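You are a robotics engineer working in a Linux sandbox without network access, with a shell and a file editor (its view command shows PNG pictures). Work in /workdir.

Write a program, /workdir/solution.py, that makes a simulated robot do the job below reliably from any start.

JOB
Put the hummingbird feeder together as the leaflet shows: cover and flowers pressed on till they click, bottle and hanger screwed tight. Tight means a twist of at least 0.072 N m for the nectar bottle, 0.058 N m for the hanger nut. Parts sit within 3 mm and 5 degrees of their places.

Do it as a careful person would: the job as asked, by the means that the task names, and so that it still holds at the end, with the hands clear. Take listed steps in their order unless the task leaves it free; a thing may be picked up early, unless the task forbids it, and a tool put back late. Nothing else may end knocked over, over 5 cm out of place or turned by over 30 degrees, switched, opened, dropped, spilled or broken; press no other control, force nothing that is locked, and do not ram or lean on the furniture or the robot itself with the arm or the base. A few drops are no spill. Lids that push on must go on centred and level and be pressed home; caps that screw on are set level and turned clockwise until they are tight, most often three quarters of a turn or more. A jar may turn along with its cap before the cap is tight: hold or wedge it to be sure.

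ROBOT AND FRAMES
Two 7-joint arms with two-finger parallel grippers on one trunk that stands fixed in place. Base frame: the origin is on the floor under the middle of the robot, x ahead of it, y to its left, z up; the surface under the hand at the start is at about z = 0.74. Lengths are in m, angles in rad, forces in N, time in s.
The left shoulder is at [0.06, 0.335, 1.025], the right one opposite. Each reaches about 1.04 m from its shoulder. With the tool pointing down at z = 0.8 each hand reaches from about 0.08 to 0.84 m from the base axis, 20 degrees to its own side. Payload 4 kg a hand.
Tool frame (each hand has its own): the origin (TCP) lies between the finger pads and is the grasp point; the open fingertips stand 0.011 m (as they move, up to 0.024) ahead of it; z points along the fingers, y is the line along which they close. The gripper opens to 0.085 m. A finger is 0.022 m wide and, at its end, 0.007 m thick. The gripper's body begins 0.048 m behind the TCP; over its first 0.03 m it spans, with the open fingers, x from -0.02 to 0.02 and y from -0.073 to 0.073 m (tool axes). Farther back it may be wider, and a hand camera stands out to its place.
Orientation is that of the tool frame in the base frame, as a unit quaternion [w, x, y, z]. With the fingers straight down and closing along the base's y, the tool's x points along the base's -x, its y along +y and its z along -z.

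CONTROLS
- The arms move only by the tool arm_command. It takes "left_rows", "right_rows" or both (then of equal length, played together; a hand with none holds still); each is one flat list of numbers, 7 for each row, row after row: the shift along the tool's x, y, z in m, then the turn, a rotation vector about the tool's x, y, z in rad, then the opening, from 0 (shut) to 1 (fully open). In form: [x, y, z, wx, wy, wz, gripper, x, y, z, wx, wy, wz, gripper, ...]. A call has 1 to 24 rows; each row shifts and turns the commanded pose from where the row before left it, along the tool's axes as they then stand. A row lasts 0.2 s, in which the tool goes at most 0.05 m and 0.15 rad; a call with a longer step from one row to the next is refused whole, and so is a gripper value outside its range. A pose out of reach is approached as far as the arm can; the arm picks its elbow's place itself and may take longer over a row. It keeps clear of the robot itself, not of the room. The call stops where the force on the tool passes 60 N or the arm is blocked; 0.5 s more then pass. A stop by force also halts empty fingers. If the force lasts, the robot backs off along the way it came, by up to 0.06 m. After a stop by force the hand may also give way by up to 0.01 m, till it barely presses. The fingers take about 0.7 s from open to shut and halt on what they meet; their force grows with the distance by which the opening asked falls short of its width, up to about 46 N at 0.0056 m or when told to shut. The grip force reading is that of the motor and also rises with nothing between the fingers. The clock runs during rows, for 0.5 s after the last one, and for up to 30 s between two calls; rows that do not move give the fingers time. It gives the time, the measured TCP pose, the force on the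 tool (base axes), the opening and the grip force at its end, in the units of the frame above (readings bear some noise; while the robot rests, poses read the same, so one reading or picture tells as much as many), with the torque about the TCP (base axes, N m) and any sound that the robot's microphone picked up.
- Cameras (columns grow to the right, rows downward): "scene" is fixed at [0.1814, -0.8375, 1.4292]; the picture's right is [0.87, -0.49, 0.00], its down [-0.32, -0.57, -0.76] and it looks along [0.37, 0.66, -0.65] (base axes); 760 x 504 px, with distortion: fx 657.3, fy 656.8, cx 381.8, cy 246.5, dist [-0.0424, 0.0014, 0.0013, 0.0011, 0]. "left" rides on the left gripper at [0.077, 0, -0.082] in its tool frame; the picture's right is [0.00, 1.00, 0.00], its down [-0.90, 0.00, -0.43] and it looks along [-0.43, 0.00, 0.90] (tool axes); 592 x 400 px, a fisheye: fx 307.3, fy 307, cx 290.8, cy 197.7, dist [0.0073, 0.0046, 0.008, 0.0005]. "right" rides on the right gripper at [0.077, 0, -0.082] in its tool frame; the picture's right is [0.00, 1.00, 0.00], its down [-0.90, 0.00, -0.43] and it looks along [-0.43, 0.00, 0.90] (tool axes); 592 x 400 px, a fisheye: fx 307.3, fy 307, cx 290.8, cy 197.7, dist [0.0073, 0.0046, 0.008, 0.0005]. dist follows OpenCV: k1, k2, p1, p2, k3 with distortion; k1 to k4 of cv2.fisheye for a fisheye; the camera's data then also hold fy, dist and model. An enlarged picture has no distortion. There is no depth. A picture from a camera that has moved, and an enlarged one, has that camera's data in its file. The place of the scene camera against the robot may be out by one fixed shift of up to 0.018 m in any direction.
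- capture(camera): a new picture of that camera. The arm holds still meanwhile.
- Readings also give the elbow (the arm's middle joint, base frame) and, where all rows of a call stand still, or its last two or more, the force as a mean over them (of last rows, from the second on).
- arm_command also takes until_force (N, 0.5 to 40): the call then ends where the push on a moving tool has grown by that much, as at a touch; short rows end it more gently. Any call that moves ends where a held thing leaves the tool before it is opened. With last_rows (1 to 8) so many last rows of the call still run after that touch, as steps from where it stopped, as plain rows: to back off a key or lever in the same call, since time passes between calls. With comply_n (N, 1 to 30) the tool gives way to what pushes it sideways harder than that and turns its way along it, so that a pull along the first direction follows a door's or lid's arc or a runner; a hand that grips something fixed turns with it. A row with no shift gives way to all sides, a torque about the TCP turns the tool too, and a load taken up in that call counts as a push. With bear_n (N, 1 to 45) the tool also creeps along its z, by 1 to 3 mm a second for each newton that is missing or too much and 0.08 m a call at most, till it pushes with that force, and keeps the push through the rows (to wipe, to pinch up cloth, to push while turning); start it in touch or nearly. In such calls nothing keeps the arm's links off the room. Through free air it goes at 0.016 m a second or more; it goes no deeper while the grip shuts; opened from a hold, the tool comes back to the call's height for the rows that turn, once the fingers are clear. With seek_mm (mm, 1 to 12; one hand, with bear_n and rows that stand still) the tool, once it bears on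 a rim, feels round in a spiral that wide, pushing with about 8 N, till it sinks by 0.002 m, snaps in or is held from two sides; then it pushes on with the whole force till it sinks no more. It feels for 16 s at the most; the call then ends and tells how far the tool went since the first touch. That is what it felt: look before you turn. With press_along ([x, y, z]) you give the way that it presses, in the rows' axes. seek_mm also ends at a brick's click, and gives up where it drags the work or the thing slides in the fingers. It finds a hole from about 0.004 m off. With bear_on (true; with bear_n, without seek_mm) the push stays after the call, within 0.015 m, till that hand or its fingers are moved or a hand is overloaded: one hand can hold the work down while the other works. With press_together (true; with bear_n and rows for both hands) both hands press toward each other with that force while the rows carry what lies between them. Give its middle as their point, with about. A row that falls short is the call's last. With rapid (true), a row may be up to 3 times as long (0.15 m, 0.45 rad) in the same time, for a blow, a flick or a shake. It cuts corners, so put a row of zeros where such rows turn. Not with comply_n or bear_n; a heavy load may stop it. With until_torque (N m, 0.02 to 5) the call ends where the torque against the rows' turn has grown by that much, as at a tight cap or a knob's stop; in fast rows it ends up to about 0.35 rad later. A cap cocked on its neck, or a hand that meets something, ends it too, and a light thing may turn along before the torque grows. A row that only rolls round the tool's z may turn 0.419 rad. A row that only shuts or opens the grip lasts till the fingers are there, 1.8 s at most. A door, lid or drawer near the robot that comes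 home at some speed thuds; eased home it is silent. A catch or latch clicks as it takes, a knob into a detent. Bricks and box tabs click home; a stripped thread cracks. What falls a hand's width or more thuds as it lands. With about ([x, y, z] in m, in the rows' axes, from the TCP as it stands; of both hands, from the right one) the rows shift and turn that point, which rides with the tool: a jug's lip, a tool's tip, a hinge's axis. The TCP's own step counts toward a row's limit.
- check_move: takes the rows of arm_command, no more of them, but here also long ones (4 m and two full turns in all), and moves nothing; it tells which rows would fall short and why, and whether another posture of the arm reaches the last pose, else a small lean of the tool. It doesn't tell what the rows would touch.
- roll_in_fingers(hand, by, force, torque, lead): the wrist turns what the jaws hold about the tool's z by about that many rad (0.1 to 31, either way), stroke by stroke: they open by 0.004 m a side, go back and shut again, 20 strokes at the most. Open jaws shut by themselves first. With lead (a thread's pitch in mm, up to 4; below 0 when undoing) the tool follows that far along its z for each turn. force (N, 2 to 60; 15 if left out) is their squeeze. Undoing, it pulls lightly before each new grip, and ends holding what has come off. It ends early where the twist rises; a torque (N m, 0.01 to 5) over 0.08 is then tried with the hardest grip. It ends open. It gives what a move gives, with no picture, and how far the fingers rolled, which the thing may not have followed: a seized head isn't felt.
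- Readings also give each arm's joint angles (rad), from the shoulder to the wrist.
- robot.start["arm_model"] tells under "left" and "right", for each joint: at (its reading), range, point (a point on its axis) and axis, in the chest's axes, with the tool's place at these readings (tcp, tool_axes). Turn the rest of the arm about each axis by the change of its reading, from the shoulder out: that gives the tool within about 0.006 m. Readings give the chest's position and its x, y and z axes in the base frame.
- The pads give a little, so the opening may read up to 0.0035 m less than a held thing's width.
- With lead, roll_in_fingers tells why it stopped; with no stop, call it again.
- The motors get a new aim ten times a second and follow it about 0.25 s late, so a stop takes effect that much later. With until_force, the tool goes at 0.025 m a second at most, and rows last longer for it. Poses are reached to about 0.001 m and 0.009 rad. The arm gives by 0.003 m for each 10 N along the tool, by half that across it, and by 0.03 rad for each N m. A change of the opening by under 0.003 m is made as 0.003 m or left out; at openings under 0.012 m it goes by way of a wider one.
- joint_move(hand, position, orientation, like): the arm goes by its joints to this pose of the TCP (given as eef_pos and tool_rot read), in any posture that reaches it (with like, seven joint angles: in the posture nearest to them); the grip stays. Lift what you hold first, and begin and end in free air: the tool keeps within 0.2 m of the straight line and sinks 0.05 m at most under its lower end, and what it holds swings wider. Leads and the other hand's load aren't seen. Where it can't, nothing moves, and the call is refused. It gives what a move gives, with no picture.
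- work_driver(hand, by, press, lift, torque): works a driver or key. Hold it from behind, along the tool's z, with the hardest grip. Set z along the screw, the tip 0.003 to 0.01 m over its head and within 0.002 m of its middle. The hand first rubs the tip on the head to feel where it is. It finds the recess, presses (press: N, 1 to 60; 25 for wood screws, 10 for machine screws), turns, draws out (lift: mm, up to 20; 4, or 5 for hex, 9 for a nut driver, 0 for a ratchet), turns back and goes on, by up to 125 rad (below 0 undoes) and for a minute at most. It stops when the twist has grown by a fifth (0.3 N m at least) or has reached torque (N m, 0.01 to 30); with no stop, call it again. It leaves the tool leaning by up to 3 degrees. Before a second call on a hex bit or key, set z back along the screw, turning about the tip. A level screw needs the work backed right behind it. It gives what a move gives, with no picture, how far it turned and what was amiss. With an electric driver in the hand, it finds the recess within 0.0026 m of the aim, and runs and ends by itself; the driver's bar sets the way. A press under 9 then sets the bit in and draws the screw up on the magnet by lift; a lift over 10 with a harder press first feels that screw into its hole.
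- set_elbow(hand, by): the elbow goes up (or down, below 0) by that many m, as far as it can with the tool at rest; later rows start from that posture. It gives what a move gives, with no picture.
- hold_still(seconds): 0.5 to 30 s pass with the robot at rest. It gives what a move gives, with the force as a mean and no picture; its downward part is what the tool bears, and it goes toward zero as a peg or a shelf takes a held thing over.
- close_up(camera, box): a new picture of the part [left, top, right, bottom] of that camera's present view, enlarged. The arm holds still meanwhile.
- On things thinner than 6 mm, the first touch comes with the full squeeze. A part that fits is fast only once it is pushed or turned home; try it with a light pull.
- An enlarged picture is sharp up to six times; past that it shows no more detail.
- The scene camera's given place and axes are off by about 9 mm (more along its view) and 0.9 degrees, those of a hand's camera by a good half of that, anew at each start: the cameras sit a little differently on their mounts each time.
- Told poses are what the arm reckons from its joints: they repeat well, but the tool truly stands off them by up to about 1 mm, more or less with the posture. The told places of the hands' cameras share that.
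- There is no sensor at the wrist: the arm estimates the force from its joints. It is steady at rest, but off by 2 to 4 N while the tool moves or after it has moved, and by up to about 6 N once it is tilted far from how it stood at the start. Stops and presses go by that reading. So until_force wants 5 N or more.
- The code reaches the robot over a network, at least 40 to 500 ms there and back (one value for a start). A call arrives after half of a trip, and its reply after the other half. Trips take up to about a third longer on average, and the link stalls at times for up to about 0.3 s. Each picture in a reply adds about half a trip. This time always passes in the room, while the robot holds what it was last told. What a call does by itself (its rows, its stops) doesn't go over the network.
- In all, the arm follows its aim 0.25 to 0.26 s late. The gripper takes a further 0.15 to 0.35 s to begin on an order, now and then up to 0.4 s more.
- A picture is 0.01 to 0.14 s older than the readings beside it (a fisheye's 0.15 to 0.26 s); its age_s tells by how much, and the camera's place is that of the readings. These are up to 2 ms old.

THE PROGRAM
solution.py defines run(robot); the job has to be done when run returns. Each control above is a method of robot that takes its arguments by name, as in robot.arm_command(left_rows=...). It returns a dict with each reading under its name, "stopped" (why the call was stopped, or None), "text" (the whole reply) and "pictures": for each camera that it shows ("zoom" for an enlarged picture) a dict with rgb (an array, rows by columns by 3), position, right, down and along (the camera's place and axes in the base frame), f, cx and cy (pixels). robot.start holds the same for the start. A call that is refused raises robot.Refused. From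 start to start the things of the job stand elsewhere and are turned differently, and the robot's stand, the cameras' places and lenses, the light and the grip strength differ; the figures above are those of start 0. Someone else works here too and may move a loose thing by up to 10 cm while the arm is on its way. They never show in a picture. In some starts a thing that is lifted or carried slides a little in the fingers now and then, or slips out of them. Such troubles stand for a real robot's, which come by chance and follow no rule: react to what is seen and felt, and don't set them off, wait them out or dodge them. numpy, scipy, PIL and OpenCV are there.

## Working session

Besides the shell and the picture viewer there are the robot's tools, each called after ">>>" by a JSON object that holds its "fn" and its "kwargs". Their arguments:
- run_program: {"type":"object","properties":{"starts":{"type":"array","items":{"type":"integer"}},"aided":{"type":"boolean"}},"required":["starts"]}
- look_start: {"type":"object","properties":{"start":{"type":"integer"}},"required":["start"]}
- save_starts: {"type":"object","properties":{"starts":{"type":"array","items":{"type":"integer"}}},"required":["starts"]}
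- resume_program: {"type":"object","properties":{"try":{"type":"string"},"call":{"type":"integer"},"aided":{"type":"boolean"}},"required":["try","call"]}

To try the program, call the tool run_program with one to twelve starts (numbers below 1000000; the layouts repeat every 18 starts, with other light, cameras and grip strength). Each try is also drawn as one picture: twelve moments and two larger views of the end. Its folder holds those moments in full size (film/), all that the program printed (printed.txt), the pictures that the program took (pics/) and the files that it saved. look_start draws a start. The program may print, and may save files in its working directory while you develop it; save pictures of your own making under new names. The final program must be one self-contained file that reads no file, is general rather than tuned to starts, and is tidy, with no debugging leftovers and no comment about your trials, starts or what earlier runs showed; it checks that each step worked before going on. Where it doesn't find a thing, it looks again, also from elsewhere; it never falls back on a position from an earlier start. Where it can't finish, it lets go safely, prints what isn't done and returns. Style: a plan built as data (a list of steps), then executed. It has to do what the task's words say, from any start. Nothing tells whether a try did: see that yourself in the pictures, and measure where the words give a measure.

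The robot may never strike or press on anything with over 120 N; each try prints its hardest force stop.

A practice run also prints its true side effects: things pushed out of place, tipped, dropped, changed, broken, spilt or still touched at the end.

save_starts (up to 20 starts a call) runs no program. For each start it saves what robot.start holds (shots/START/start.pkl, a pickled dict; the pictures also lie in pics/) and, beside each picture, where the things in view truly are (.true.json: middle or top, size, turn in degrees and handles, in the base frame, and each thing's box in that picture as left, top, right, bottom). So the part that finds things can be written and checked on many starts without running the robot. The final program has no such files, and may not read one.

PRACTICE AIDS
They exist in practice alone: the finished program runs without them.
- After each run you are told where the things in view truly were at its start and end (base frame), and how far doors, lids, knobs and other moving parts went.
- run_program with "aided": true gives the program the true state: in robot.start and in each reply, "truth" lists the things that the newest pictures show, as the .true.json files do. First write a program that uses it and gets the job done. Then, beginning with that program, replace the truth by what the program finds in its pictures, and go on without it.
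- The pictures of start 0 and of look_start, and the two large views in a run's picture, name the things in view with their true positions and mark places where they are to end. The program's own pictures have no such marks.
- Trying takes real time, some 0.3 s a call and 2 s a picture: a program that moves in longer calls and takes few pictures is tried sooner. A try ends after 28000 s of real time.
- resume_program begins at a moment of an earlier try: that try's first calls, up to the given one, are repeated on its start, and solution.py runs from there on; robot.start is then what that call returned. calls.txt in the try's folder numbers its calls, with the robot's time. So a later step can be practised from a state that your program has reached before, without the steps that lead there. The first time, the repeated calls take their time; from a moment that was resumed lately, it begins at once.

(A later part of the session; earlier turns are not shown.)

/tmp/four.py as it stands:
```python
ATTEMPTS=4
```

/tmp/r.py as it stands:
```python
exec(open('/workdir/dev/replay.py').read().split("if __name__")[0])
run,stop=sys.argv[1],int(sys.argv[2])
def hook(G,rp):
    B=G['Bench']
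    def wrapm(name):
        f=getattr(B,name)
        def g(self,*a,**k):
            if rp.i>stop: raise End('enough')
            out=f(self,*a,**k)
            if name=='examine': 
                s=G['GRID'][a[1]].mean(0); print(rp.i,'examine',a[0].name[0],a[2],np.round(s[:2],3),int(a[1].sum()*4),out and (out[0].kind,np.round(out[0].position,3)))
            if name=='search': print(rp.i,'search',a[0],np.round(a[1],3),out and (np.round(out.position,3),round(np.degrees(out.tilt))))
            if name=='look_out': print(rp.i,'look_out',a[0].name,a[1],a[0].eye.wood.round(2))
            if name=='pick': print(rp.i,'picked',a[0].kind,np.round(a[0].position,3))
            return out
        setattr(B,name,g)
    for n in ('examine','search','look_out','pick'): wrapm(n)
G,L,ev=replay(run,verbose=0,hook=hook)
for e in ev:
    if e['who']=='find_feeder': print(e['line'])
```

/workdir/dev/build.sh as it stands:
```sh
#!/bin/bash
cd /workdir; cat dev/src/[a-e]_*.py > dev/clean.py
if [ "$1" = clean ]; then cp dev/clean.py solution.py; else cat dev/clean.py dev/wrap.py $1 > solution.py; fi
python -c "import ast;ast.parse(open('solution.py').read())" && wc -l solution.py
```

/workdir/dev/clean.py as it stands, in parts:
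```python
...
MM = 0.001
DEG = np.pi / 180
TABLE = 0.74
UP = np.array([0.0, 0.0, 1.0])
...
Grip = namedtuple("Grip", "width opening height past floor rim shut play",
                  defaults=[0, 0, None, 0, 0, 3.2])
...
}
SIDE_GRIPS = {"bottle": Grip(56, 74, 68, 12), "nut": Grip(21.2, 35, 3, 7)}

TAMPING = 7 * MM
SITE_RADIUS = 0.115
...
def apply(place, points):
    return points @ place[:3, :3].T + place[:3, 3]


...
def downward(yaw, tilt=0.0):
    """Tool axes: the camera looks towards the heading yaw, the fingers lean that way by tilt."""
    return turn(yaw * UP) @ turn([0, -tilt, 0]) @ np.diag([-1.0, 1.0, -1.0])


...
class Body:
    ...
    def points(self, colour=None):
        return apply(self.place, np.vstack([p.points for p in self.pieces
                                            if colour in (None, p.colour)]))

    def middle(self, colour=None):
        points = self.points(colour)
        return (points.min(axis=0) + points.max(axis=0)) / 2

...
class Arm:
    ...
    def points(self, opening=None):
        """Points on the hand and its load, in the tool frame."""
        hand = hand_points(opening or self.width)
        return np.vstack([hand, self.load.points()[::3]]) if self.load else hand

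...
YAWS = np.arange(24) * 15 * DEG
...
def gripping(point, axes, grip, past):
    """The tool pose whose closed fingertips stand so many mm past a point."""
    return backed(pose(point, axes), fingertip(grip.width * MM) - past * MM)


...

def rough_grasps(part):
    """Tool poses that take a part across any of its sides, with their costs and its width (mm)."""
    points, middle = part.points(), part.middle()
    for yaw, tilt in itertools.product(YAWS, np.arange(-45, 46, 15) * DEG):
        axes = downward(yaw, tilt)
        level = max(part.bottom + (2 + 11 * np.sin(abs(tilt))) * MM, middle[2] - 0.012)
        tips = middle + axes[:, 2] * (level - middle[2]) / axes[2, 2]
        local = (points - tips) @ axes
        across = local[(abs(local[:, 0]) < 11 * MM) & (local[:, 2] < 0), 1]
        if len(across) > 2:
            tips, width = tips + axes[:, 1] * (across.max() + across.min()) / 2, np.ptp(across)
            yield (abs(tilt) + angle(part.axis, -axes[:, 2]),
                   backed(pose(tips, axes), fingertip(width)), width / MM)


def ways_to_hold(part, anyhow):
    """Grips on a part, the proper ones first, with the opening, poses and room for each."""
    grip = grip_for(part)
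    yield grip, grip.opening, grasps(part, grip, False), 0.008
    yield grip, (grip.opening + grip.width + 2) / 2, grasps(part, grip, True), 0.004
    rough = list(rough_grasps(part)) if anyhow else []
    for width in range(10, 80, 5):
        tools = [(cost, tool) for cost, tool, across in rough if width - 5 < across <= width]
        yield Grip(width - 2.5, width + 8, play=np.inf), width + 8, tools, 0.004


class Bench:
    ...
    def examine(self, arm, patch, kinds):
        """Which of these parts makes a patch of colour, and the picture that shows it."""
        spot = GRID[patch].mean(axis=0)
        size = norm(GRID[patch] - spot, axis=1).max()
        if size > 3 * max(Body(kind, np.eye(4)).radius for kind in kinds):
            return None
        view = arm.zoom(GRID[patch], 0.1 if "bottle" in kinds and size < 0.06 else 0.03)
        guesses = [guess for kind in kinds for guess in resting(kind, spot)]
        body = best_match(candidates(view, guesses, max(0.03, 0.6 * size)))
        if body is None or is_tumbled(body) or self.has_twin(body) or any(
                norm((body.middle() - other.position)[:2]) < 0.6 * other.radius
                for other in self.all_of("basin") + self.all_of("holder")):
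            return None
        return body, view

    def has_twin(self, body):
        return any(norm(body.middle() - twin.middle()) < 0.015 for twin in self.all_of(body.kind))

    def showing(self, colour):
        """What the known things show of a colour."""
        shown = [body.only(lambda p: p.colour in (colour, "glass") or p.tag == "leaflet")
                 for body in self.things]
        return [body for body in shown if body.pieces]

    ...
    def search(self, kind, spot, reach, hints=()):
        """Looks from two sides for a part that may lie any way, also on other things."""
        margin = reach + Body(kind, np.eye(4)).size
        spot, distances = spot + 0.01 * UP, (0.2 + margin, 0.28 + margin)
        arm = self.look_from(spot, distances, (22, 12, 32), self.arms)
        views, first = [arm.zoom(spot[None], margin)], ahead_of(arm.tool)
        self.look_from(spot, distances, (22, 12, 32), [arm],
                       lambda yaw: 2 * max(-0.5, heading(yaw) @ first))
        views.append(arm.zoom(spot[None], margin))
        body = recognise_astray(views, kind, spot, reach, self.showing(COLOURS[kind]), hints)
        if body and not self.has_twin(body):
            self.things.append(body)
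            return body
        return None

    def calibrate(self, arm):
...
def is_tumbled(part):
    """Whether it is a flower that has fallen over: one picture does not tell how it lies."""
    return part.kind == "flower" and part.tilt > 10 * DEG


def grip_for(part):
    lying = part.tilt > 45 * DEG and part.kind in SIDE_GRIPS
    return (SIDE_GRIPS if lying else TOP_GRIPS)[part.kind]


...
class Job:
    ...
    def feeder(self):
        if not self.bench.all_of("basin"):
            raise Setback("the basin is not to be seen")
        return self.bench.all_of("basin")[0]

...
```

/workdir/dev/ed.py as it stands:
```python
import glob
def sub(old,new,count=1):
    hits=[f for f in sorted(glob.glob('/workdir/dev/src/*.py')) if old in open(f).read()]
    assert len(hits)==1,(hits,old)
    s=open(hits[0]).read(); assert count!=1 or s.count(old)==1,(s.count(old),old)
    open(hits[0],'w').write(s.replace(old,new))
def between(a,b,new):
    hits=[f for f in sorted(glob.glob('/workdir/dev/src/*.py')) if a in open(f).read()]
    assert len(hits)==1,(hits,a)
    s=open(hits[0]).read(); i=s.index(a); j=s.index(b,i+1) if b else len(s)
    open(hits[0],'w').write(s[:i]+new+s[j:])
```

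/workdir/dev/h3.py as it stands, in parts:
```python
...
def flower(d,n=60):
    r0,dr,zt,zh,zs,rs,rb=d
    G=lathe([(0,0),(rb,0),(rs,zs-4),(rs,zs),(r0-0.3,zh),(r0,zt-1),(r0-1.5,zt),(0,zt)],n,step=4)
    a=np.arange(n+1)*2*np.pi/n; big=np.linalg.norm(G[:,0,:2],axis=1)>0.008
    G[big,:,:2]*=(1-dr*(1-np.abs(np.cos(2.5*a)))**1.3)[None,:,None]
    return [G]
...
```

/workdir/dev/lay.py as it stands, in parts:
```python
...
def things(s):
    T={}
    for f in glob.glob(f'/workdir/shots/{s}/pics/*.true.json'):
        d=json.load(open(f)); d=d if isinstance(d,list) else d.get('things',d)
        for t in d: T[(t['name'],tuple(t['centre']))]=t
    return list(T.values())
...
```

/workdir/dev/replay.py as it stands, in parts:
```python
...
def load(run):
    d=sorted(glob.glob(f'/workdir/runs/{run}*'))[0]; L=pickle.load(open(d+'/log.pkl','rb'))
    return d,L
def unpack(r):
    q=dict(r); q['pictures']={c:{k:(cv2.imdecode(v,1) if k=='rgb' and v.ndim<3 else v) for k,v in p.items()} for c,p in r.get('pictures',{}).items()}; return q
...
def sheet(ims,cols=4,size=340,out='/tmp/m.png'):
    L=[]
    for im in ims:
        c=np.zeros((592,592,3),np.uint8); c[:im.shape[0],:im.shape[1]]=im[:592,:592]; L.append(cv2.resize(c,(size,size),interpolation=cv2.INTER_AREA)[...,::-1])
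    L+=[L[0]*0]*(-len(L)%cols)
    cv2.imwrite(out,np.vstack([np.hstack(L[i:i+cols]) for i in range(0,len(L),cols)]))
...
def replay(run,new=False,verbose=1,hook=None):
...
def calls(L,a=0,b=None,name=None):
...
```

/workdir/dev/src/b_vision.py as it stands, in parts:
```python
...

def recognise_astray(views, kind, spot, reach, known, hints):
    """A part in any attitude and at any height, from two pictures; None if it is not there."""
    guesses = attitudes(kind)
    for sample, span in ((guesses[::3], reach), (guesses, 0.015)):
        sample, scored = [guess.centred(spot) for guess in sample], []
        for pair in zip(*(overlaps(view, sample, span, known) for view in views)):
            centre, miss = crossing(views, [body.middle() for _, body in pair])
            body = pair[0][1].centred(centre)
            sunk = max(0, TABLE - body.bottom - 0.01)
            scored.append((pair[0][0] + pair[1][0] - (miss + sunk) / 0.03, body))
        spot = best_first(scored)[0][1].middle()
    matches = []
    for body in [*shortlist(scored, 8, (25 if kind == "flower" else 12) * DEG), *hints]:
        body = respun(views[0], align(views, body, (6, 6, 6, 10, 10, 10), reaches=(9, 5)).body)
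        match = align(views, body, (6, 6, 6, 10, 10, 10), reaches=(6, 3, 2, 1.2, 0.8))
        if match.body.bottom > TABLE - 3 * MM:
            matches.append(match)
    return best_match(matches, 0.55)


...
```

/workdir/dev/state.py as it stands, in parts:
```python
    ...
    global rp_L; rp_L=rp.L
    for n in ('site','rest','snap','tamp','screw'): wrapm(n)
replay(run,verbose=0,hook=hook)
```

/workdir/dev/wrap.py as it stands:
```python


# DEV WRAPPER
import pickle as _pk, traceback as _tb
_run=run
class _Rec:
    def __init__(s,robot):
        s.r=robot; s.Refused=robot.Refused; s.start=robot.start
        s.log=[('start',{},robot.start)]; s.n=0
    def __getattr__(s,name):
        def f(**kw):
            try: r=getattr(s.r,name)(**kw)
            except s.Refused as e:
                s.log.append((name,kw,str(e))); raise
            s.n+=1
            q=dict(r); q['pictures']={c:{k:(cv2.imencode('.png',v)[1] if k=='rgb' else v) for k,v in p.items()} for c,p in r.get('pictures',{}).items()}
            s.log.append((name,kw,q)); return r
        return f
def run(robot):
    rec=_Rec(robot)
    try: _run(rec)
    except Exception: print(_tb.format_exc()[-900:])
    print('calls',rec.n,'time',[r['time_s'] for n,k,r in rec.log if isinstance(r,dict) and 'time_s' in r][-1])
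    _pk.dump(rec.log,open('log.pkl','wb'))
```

View /tmp/m.png

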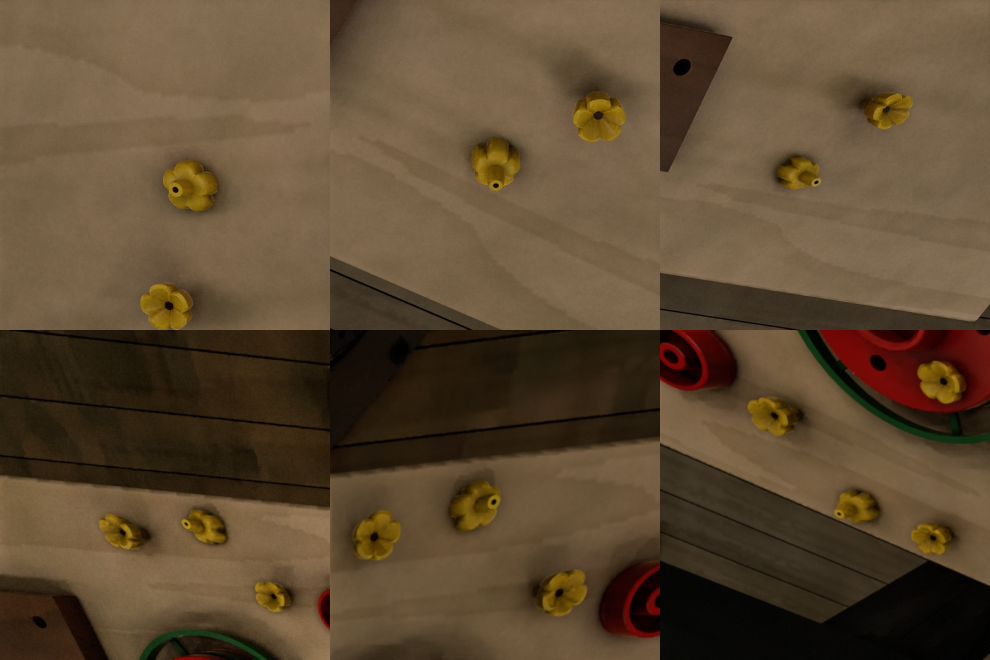

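```bash
cd /workdir; python - <<'E'
exec(open('dev/ed.py').read())
sub('''        if match.body.bottom > TABLE - 3 * MM:
            matches.append(match)
''','''        if match.body.bottom > TABLE - 3 * MM and not has_twin(match.body, known):
            matches.append(match)
''')
sub('''def recognise_astray(''','''def has_twin(part, known):
    """Whether a like part is known in that place, loose or joined to the feeder."""
    return any(norm(part.middle() - apply(body.place, piece.points.mean(axis=0))) < 0.015
               for body in known for piece in body.pieces if piece.tag == part.kind)


def recognise_astray(''')
between('''    def has_twin(self, body):''','''    def showing(''','')
sub('is_tumbled(body) or self.has_twin(body) or any(','is_tumbled(body) or has_twin(body, self.things) or any(')
sub('''        if body and not self.has_twin(body):
            self.things.append(body)
            return body
        return None
''','''        if body:
            self.things.append(body)
        return body
''')
E
dev/build.sh /tmp/four.py; grep -n "has_twin" dev/src/*
```

```text
1921 solution.py
dev/src/b_vision.py:374:def has_twin(part, known):
dev/src/b_vision.py:395:        if match.body.bottom > TABLE - 3 * MM and not has_twin(match.body, known):
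dev/src/d_bench.py:245:        if body is None or is_tumbled(body) or has_twin(body, self.things) or any(
```

>>> {"fn": "run_program", "kwargs": {"starts": [214,112,237,223], "aided": true}}

```text
start 214: the program ran to its end; ended at 927 s after 568 calls; force stops 0; side effects: none; picture: runs/043_start214/film.png
truly, at the start (base frame, m): feeder basin middle [0.515, -0.027, 0.754], turned -178.0 degrees; perch ring middle [0.601, 0.152, 0.747], turned -84.0 degrees; bottle seal middle [0.356, 0.125, 0.744], turned 59.0 degrees; rain guard middle [0.708, -0.515, 0.757], turned -98.0 degrees; ant moat middle [0.605, 0.345, 0.75], turned -16.0 degrees; basin cover middle [0.585, -0.339, 0.756], turned -96.0 degrees; feeder flower middle [0.474, -0.421, 0.751], turned -2.0 degrees; feeder flower middle [0.458, -0.503, 0.751], turned -164.0 degrees; feeder flower middle [0.355, -0.075, 0.751], turned -132.0 degrees; feeder flower middle [0.662, -0.145, 0.751], turned 41.0 degrees; feeder flower middle [0.344, -0.136, 0.751], turned 170.0 degrees; feeder flower middle [0.549, -0.189, 0.751], turned -168.0 degrees; nectar bottle middle [0.47, 0.327, 0.769], turned 160.0 degrees; hanger nut middle [0.626, -0.018, 0.748], turned 37.0 degrees; flower holder middle [0.435, -0.295, 0.749], turned -90.0 degrees
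truly, at the end (base frame, m): feeder basin middle [0.517, -0.026, 0.754], turned -142.0 degrees; perch ring middle [0.517, -0.026, 0.753], turned -36.0 degrees; bottle seal middle [0.517, -0.026, 0.776], turned 93.0 degrees; rain guard middle [0.517, -0.026, 0.899], turned -59.0 degrees; ant moat middle [0.517, -0.026, 0.926], turned 8.0 degrees; basin cover middle [0.517, -0.026, 0.777], turned -53.0 degrees; feeder flower middle [0.499, -0.067, 0.772], turned 17.0 degrees; feeder flower middle [0.534, 0.015, 0.772], turned -128.0 degrees; feeder flower middle [0.472, -0.031, 0.772], turned -98.0 degrees; feeder flower middle [0.543, -0.062, 0.772], turned 11.0 degrees; feeder flower middle [0.49, 0.01, 0.772], turned -155.0 degrees; feeder flower middle [0.561, -0.021, 0.772], turned -128.0 degrees; nectar bottle middle [0.517, -0.026, 0.862], turned 144.0 degrees; hanger nut middle [0.517, -0.026, 0.955], turned -165.0 degrees; flower holder middle [0.435, -0.295, 0.749], turned -90.0 degrees
cover: the cover is no longer where it was
The feeder is together.
calls 568 time 926.9

start 112: the program ran to its end; ended at 842 s after 500 calls; force stops 0; side effects: none; picture: runs/043_start112/film.png
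truly, at the start (base frame, m): feeder basin middle [0.544, -0.09, 0.754], turned 1.0 degrees; perch ring middle [0.618, 0.193, 0.747], turned -41.0 degrees; bottle seal middle [0.403, 0.127, 0.744], turned 128.0 degrees; rain guard middle [0.62, -0.454, 0.757], turned -16.0 degrees; ant moat middle [0.428, 0.051, 0.75], turned -15.0 degrees; basin cover middle [0.672, -0.285, 0.756], turned -74.0 degrees; feeder flower middle [0.418, -0.011, 0.751], turned -48.0 degrees; feeder flower middle [0.377, -0.129, 0.751], turned -26.0 degrees; feeder flower middle [0.486, -0.455, 0.751], turned -89.0 degrees; feeder flower middle [0.411, -0.078, 0.751], turned -144.0 degrees; feeder flower middle [0.382, -0.404, 0.751], turned 152.0 degrees; feeder flower middle [0.443, -0.161, 0.751], turned -121.0 degrees; nectar bottle middle [0.721, -0.054, 0.769], turned -92.0 degrees; hanger nut middle [0.658, 0.377, 0.748], turned 7.0 degrees; flower holder middle [0.485, -0.295, 0.749], turned -90.0 degrees
truly, at the end (base frame, m): feeder basin middle [0.539, -0.097, 0.754], turned 33.0 degrees; perch ring middle [0.539, -0.097, 0.753], turned -18.0 degrees; bottle seal middle [0.539, -0.097, 0.776], turned 162.0 degrees; rain guard middle [0.539, -0.097, 0.899], turned 9.0 degrees; ant moat middle [0.539, -0.096, 0.926], turned 11.0 degrees; basin cover middle [0.539, -0.097, 0.777], turned -43.0 degrees; feeder flower middle [0.549, -0.053, 0.772], turned -16.0 degrees; feeder flower middle [0.572, -0.127, 0.772], turned 12.0 degrees; feeder flower middle [0.582, -0.084, 0.772], turned -30.0 degrees; feeder flower middle [0.506, -0.066, 0.772], turned -104.0 degrees; feeder flower middle [0.496, -0.11, 0.772], turned -114.0 degrees; feeder flower middle [0.529, -0.14,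 0.772], turned -88.0 degrees; nectar bottle middle [0.539, -0.097, 0.862], turned 36.0 degrees; hanger nut middle [0.539, -0.097, 0.955], turned 120.0 degrees; flower holder middle [0.485, -0.295, 0.749], turned -90.0 degrees
The feeder is together.
calls 500 time 842.0

start 237: the program ran to its end; ended at 939 s after 504 calls; force stops 0; side effects: none; picture: runs/043_start237/film.png
truly, at the start (base frame, m): feeder basin middle [0.556, 0.079, 0.754], turned -86.0 degrees; perch ring middle [0.587, 0.306, 0.747], turned 166.0 degrees; bottle seal middle [0.627, 0.581, 0.744], turned -96.0 degrees; rain guard middle [0.564, -0.371, 0.757], turned 58.0 degrees; ant moat middle [0.837, 0.424, 0.75], turned -163.0 degrees; basin cover middle [0.628, -0.132, 0.756], turned -83.0 degrees; feeder flower middle [0.653, -0.255, 0.751], turned -119.0 degrees; feeder flower middle [0.505, -0.035, 0.751], turned -72.0 degrees; feeder flower middle [0.359, -0.143, 0.751], turned -169.0 degrees; feeder flower middle [0.449, 0.034, 0.751], turned -172.0 degrees; feeder flower middle [0.726, 0.098, 0.751], turned -134.0 degrees; feeder flower middle [0.752, -0.083, 0.751], turned 83.0 degrees; nectar bottle middle [0.547, 0.494, 0.769], turned -162.0 degrees; hanger nut middle [0.405, 0.359, 0.748], turned 32.0 degrees; flower holder middle [0.485, -0.145, 0.749], turned -90.0 degrees
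truly, at the end (base frame, m): feeder basin middle [0.552, 0.081, 0.754], turned -50.0 degrees; perch ring middle [0.552, 0.082, 0.753], turned -140.0 degrees; bottle seal middle [0.552, 0.081, 0.776], turned -63.0 degrees; rain guard middle [0.552, 0.081, 0.899], turned 127.0 degrees; ant moat middle [0.552, 0.081, 0.926], turned -140.0 degrees; basin cover middle [0.552, 0.081, 0.777], turned -53.0 degrees; feeder flower middle [0.525, 0.117, 0.772], turned -23.0 degrees; feeder flower middle [0.579, 0.045, 0.772], turned -41.0 degrees; feeder flower middle [0.507, 0.075, 0.772], turned -157.0 degrees; feeder flower middle [0.534, 0.039, 0.772], turned -128.0 degrees; feeder flower middle [0.597, 0.086, 0.772], turned -83.0 degrees; feeder flower middle [0.57, 0.122, 0.772], turned 134.0 degrees; nectar bottle middle [0.552, 0.081, 0.862], turned 130.0 degrees; hanger nut middle [0.552, 0.081, 0.955], turned 30.0 degrees
The feeder is together.
calls 504 time 939.2

start 223: the program ran to its end; ended at 1172 s after 859 calls; force stops 0; side effects: none; picture: runs/043_start223/film.png
truly, at the start (base frame, m): feeder basin middle [0.567, -0.029, 0.754], turned -119.0 degrees; perch ring middle [0.592, 0.214, 0.747], turned -88.0 degrees; bottle seal middle [0.378, -0.004, 0.744], turned -56.0 degrees; rain guard middle [0.66, -0.415, 0.757], turned -99.0 degrees; ant moat middle [0.385, 0.222, 0.75], turned 14.0 degrees; basin cover middle [0.592, -0.22, 0.756], turned 14.0 degrees; feeder flower middle [0.367, 0.101, 0.751], turned 83.0 degrees; feeder flower middle [0.335, -0.19, 0.751], turned -121.0 degrees; feeder flower middle [0.423, -0.067, 0.751], turned 45.0 degrees; feeder flower middle [0.362, -0.062, 0.751], turned 16.0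 degrees; feeder flower middle [0.439, -0.126, 0.751], turned 42.0 degrees; feeder flower middle [0.419, -0.408, 0.751], turned -129.0 degrees; nectar bottle middle [0.6, 0.427, 0.769], turned 121.0 degrees; hanger nut middle [0.444, 0.303, 0.748], turned -11.0 degrees; flower holder middle [0.435, -0.245, 0.749], turned -90.0 degrees
truly, at the end (base frame, m): 
flower: the flower is no longer where it was
flower: the flower cannot be brought to its seat
flower: the flower cannot be brought to its seat
flower: the flower cannot be brought to its seat
Not done: flower, flower, seal, bottle, guard, moat, nut
calls 859 time 1171.6
```

```bash
cd /workdir; sed -i "s/    for n in ('examine','search','look_out','pick'): wrapm(n)/    for n in ('search','pick','put_down'): wrapm(n)/; s/            if name=='pick': .*/            if name=='pick': print(rp.i,'picked',out.name,a[0].kind,np.round(out.held.position,3),'tilt',round(np.degrees(out.held.tilt)),'to tool',round(np.degrees(G['angle'](out.load.axis,-G['UP']))),out.grip.width,[(t['centre'],t['tilt']) for t in [r for n,k,r in rp.L[:rp.i] if n=='close_up'][-1].get('truth') or [] if KIND[t['name']]==a[0].kind and np.linalg.norm(t['centre']-out.held.middle())<0.02])\n            if name=='put_down': print(rp.i,'put',np.round(out.position,3),round(np.degrees(out.tilt)))/" /tmp/r.py; timeout 570 python /tmp/r.py 043_start223 620 > /tmp/a.txt; sed -n '/>>>/,$p' /tmp/a.txt
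```

```text
>>> [229] flower: the flower is no longer where it was
324 search flower [ 0.569 -0.029  0.761] None
332 search flower [ 0.328 -0.118  0.75 ] (array([ 0.327, -0.124,  0.761]), 180)
340 search flower [ 0.327 -0.123  0.75 ] (array([ 0.328, -0.124,  0.762]), 180)
348 picked right flower [ 0.328 -0.124  0.762] tilt 179 to tool 180 24 [([0.327, -0.124, 0.751], 180)]
353 put [ 0.39  -0.1    0.762] 180
361 search flower [ 0.39  -0.1    0.751] (array([ 0.39 , -0.1  ,  0.762]), 180)
369 picked right flower [ 0.389 -0.1    0.762] tilt 180 to tool 180 24 [([0.389, -0.1, 0.751], 180)]
374 put [ 0.39  -0.1    0.762] 180
382 search flower [ 0.39  -0.1    0.751] (array([ 0.391, -0.1  ,  0.761]), 180)
390 picked right flower [ 0.39  -0.101  0.761] tilt 179 to tool 171 24 []
395 put [ 0.39  -0.101  0.762] 180
403 search flower [ 0.39 -0.1   0.75] (array([ 0.391, -0.101,  0.762]), 180)
411 picked right flower [ 0.391 -0.101  0.762] tilt 180 to tool 180 24 []
416 put [ 0.39  -0.101  0.762] 180
424 search flower [ 0.39  -0.1    0.751] (array([ 0.39 , -0.101,  0.762]), 180)
432 picked right flower [ 0.39  -0.101  0.762] tilt 180 to tool 180 24 [([0.39, -0.101, 0.751], 180)]
437 put [ 0.389 -0.1    0.762] 180
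>>> [437] flower: the flower cannot be brought to its seat
533 search flower [ 0.569 -0.028  0.761] None
541 search flower [ 0.39  -0.097  0.75 ] (array([ 0.39 , -0.101,  0.762]), 179)
549 search flower [ 0.391 -0.1    0.751] (array([ 0.391, -0.101,  0.762]), 180)
557 picked right flower [ 0.391 -0.101  0.762] tilt 180 to tool 180 24 []
562 put [ 0.389 -0.1    0.762] 180
570 search flower [ 0.39  -0.1    0.751] (array([ 0.39 , -0.1  ,  0.762]), 180)
578 picked right flower [ 0.39  -0.101  0.762] tilt 180 to tool 180 24 []
583 put [ 0.391 -0.1    0.762] 180
591 search flower [ 0.391 -0.099  0.751] (array([ 0.391, -0.1  ,  0.762]), 180)
599 picked right flower [ 0.391 -0.1    0.762] tilt 180 to tool 180 24 []
604 put [ 0.389 -0.101  0.762] 180
612 search flower [ 0.389 -0.1    0.751] (array([ 0.39 , -0.1  ,  0.762]), 180)
620 picked right flower [ 0.39  -0.1    0.762] tilt 180 to tool 180 24 [([0.39, -0.101, 0.751], 180)]
625 put [ 0.39  -0.101  0.762] 180
enough
239 find_feeder basin [ 0.569 -0.029  0.74 ] tilt 0.1 moved [-0.2  1.3 -0. ] fit 1667/551 err [0.3 0.3 0.2] tilt 0
239 find_feeder basin [ 0.569 -0.029  0.74 ] tilt 0.1 moved [-0.2  1.3 -0. ] fit 1684/535 err [0.3 0.3 0.2] tilt 0
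447 find_feeder basin [ 0.569 -0.028  0.74 ] tilt 0.1 moved [ 0.1  0.3 -0. ] fit 1644/546 
447 find_feeder basin [ 0.569 -0.028  0.74 ] tilt 0.1 moved [ 0.   0.2 -0. ] fit 1650/536 
```

```bash
cd /workdir; python - <<'E'
exec(open('dev/ed.py').read())
sub('''SIDE_GRIPS = {"bottle": Grip(56, 74, 68, 12), "nut": Grip(21.2, 35, 3, 7)}
''','''SIDE_GRIPS = {"bottle": Grip(56, 74, 68, 12), "nut": Grip(21.2, 35, 3, 7)}
STEM_GRIP = Grip(8.4, 24, 11)
''')
sub('''def rough_grasps(part):''','''def stem_grasps(flower):
    """Slanting poses that take a flower on its face by the stem, with the fingertips' corners."""
    root = apply(flower.place, STEM_GRIP.height * MM * UP)
    for yaw, tilt in itertools.product(YAWS, (54, 45, -38)):
        axes = downward(yaw, tilt * DEG)
        tips = root + 11 * MM * axes[:, 0] * np.sign(axes[2, 0])
        yield (54 - abs(tilt)) * DEG, gripping(tips, axes, STEM_GRIP, 0)


def rough_grasps(part):''')
sub('''    grip = grip_for(part)
    yield grip, grip.opening, grasps''','''    grip = grip_for(part)
    if is_tumbled(part) and part.tilt > 150 * DEG:
        yield STEM_GRIP, STEM_GRIP.opening, stem_grasps(part), 0.008
    yield grip, grip.opening, grasps''')
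E
sed -i "s/for n in ('site','rest','snap','tamp','screw')/for n in ('site','make_room','rest','snap','tamp','screw')/" dev/state.py
python dev/state.py 043_start223 7; cat /tmp/four.py >> /tmp/state.py; dev/build.sh /tmp/state.py; sed -n '436,442p' runs/043_start223/calls.txt | cut -c1-150
```

```text
resume at call 222 (now 223)
1943 solution.py
436 579.5 s arm_command
437 580.7 s arm_command
438 581.5 s arm_command
439 582.8 s arm_command
440 582.9 s check_move
441 586.1 s arm_command
442 587.3 s joint_move
```

>>> {"fn": "resume_program", "kwargs": {"try": "043_start223", "call": 437, "aided": true}}

```text
start 223: the program ran to its end; ended at 1323 s after 431 calls; force stops 0; side effects: none; picture: runs/044_start223/film.png
truly, at the start (base frame, m): feeder basin middle [0.567, -0.029, 0.754], turned -119.0 degrees; perch ring middle [0.592, 0.214, 0.747], turned -88.0 degrees; bottle seal middle [0.378, -0.004, 0.744], turned -56.0 degrees; rain guard middle [0.66, -0.415, 0.757], turned -99.0 degrees; ant moat middle [0.385, 0.222, 0.75], turned 14.0 degrees; basin cover middle [0.592, -0.22, 0.756], turned 14.0 degrees; feeder flower middle [0.367, 0.101, 0.751], turned 83.0 degrees; feeder flower middle [0.335, -0.19, 0.751], turned -121.0 degrees; feeder flower middle [0.423, -0.067, 0.751], turned 45.0 degrees; feeder flower middle [0.362, -0.062, 0.751], turned 16.0 degrees; feeder flower middle [0.439, -0.126, 0.751], turned 42.0 degrees; feeder flower middle [0.419, -0.408, 0.751], turned -129.0 degrees; nectar bottle middle [0.6, 0.427, 0.769], turned 121.0 degrees; hanger nut middle [0.444, 0.303, 0.748], turned -11.0 degrees; flower holder middle [0.435, -0.245, 0.749], turned -90.0 degrees
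truly, at the end (base frame, m): feeder basin middle [0.573, -0.024, 0.754], turned -89.0 degrees; perch ring middle [0.573, -0.025, 0.753], turned -41.0 degrees; bottle seal middle [0.574, -0.025, 0.776], turned -30.0 degrees; rain guard middle [0.573, -0.024, 0.899], turned -61.0 degrees; ant moat middle [0.573, -0.024, 0.926], turned 37.0 degrees; basin cover middle [0.573, -0.024, 0.777], turned 46.0 degrees; feeder flower middle [0.605, 0.008, 0.772], turned -173.0 degrees; feeder flower middle [0.617, -0.035, 0.772], turned -75.0 degrees; feeder flower middle [0.586, -0.068, 0.772], turned 81.0 degrees; feeder flower middle [0.561, 0.019, 0.772], turned 39.0 degrees; feeder flower middle [0.53, -0.014, 0.772], turned 81.0 degrees; feeder flower middle [0.542, -0.057, 0.772], turned 177.0 degrees; nectar bottle middle [0.573, -0.024, 0.862], turned 138.0 degrees; hanger nut middle [0.573, -0.024, 0.955], turned 120.0 degrees; flower holder middle [0.435, -0.245, 0.749], turned -90.0 degrees
The feeder is together.
calls 431 time 1323.3
```

```bash
cd /workdir; python - <<'E'
exec(open('/workdir/dev/replay.py').read().split("if __name__")[0])
d,L=load('044_start223')
last=None; ns=[]
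for i,(n,k,r) in enumerate(L[:290]):
    if isinstance(r,str): continue
    if n=='close_up':
        T=[(t['centre'],t['tilt']) for t in r.get('truth') or [] if t['name']=='feeder flower' and np.hypot(t['centre'][0]-0.39,t['centre'][1]+0.1)<0.1]
        if T and T!=last: print(i,'   ',T); last=T; ns.append(i)
    elif k.get('until_force') or (n=='arm_command' and len(k.get('right_rows',k.get('left_rows')))==7 and i>90): calls(L,i,i+1)
sheet([list(unpack(L[n][2])['pictures'].values())[0]['rgb'] for n in ns[:8]],4,300)
E
```

```text
119  r 2 until_f=10 386.9 -87.3 774.7 F -3 -3 0 w 24.1  
120  r 1  386.9 -87.0 774.9 F -3 -3 0 w 8.8  
123  r 9 until_f=5 418.0 -93.9 768.2 F 1 4 -3 w 8.8 touch 
124  r 1  418.1 -93.9 768.2 F 1 4 -4 w 23.5  
129     [([0.41, -0.072, 0.752], 90)]
140  r 2 until_f=10 405.4 -59.2 768.2 F -1 0 0 w 35.4  
141  r 1  405.4 -59.2 768.3 F -2 0 0 w 24.1  
144  r 9 until_f=5 391.1 -91.6 770.6 F 1 1 0 w 24.1 touch 
145  r 1  391.1 -91.3 770.6 F 1 2 -1 w 35.7  
150     [([0.391, -0.093, 0.749], 59)]
161  r 2 until_f=10 386.2 -74.4 767.8 F -2 -1 1 w 35.4  
162  r 1  386.2 -74.0 768.2 F -2 -1 1 w 24.1  
168  r 1  606.1 -65.5 815.6 F 1 1 -2 w 24.1  
169  r 1  606.3 -65.4 815.2 F 1 1 -3 w 24.1  
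170  r 5 until_f=6 606.2 -64.8 801.3 F 0 1 -2 w 24.1 touch 
173  r 1  605.9 -65.2 798.3 F 1 2 0 w 34.7  
183  r 2 until_f=10 418.6 -406.2 776.7 F 0 0 -2 w 34.7  
184  r 1  418.6 -406.3 777.0 F 0 0 -2 w 24.1  
190  r 1  528.0 -40.9 813.5 F 1 0 -1 w 24.1  
191  r 1  527.0 -40.4 813.2 F 1 1 -1 w 24.1  
192  r 5 until_f=6 526.7 -40.2 799.5 F 0 0 0 w 23.5 touch 
195  r 1  527.0 -40.4 797.2 F 0 0 -2 w 35.4  
205  r 2 until_f=10 378.2 -3.7 763.9 F -1 -1 0 w 48.3  
206  r 1  378.1 -4.0 764.3 F 0 0 0 w 27.9  
212  r 7 until_f=6 569.3 -29.6 817.2 F 0 0 1 w 27.5 touch 
213  r 1  569.3 -29.6 817.1 F -1 0 0 w 48.3  
214  r 1  569.8 -28.1 842.4 F 1 1 -1 w 48.3  
217  r 1  569.4 -28.2 831.5 F 1 1 -2 w 7.1  
218  r 1  570.9 -27.9 832.2 F -1 1 0 w 7.1  
219  r 7 until_f=6 571.1 -28.8 815.6 F 0 0 -1 w 7.1 touch 
222  r 1  570.0 -28.9 830.0 F 0 1 -1 w 7.1  
231  l 2 until_f=10 593.6 438.0 776.4 F 1 1 0 w 74.5  
232  l 1  593.6 437.6 776.5 F 1 0 0 w 55.8  
241  r 2 until_f=10 380.7 0.3 939.6 F 0 0 0 w 40.5  
242  r 1  380.5 0.2 938.8 F 0 0 -1 w 24.8  
243  l 1  380.7 7.7 870.5 F 1 0 -1 w 74.5  
252  r 1  571.3 -28.5 939.5 F 0 0 -2 w 24.1  
253  r 1  570.8 -28.2 939.5 F 0 0 -2 w 24.1  
254  r 5 until_f=6 571.5 -26.7 930.7 F 0 0 -1 w 24.1 touch 
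259  r 1  572.9 -24.8 927.3 F -1 0 -1 w 40.5  
261  r 1  572.1 -25.4 924.5 F -1 0 0 w 24.8  
266  r 1  571.9 -25.8 920.6 F -1 1 0 w 40.5  
268  r 1  572.7 -25.5 922.0 F -1 0 0 w 24.8  
273  r 1  573.1 -25.2 918.2 F 0 0 -2 w 40.8  
275  r 1  572.5 -25.4 920.2 F 1 1 0 w 24.8  
280  r 1  571.7 -26.0 917.3 F -2 1 0 w 40.5  
282  r 1  572.6 -25.2 918.3 F -1 0 -1 w 24.8  
287  r 1  572.4 -25.3 917.2 F 1 0 -1 w 40.5  
289  r 1  572.2 -25.6 917.4 F 1 2 -1 w 25.2  
```

View /workdir/runs/044_start223/film.png

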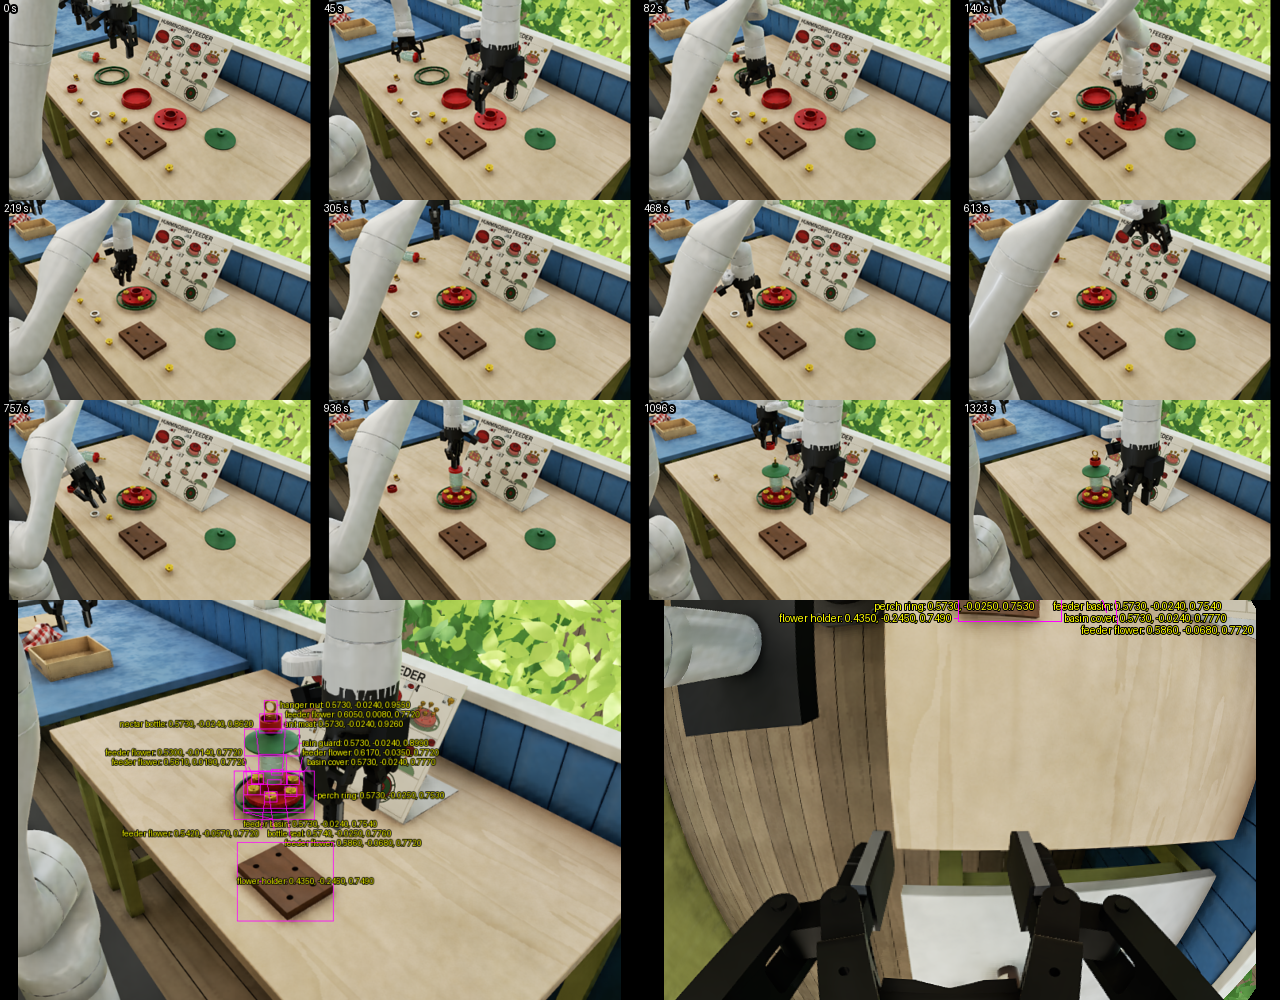

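```bash
cd /workdir; dev/build.sh /tmp/four.py; rm -rf runs/0[0-2]*/log.pkl runs/0[0-2]*/pics; du -sh runs
```

```text
1933 solution.py
5.0G	runs
```

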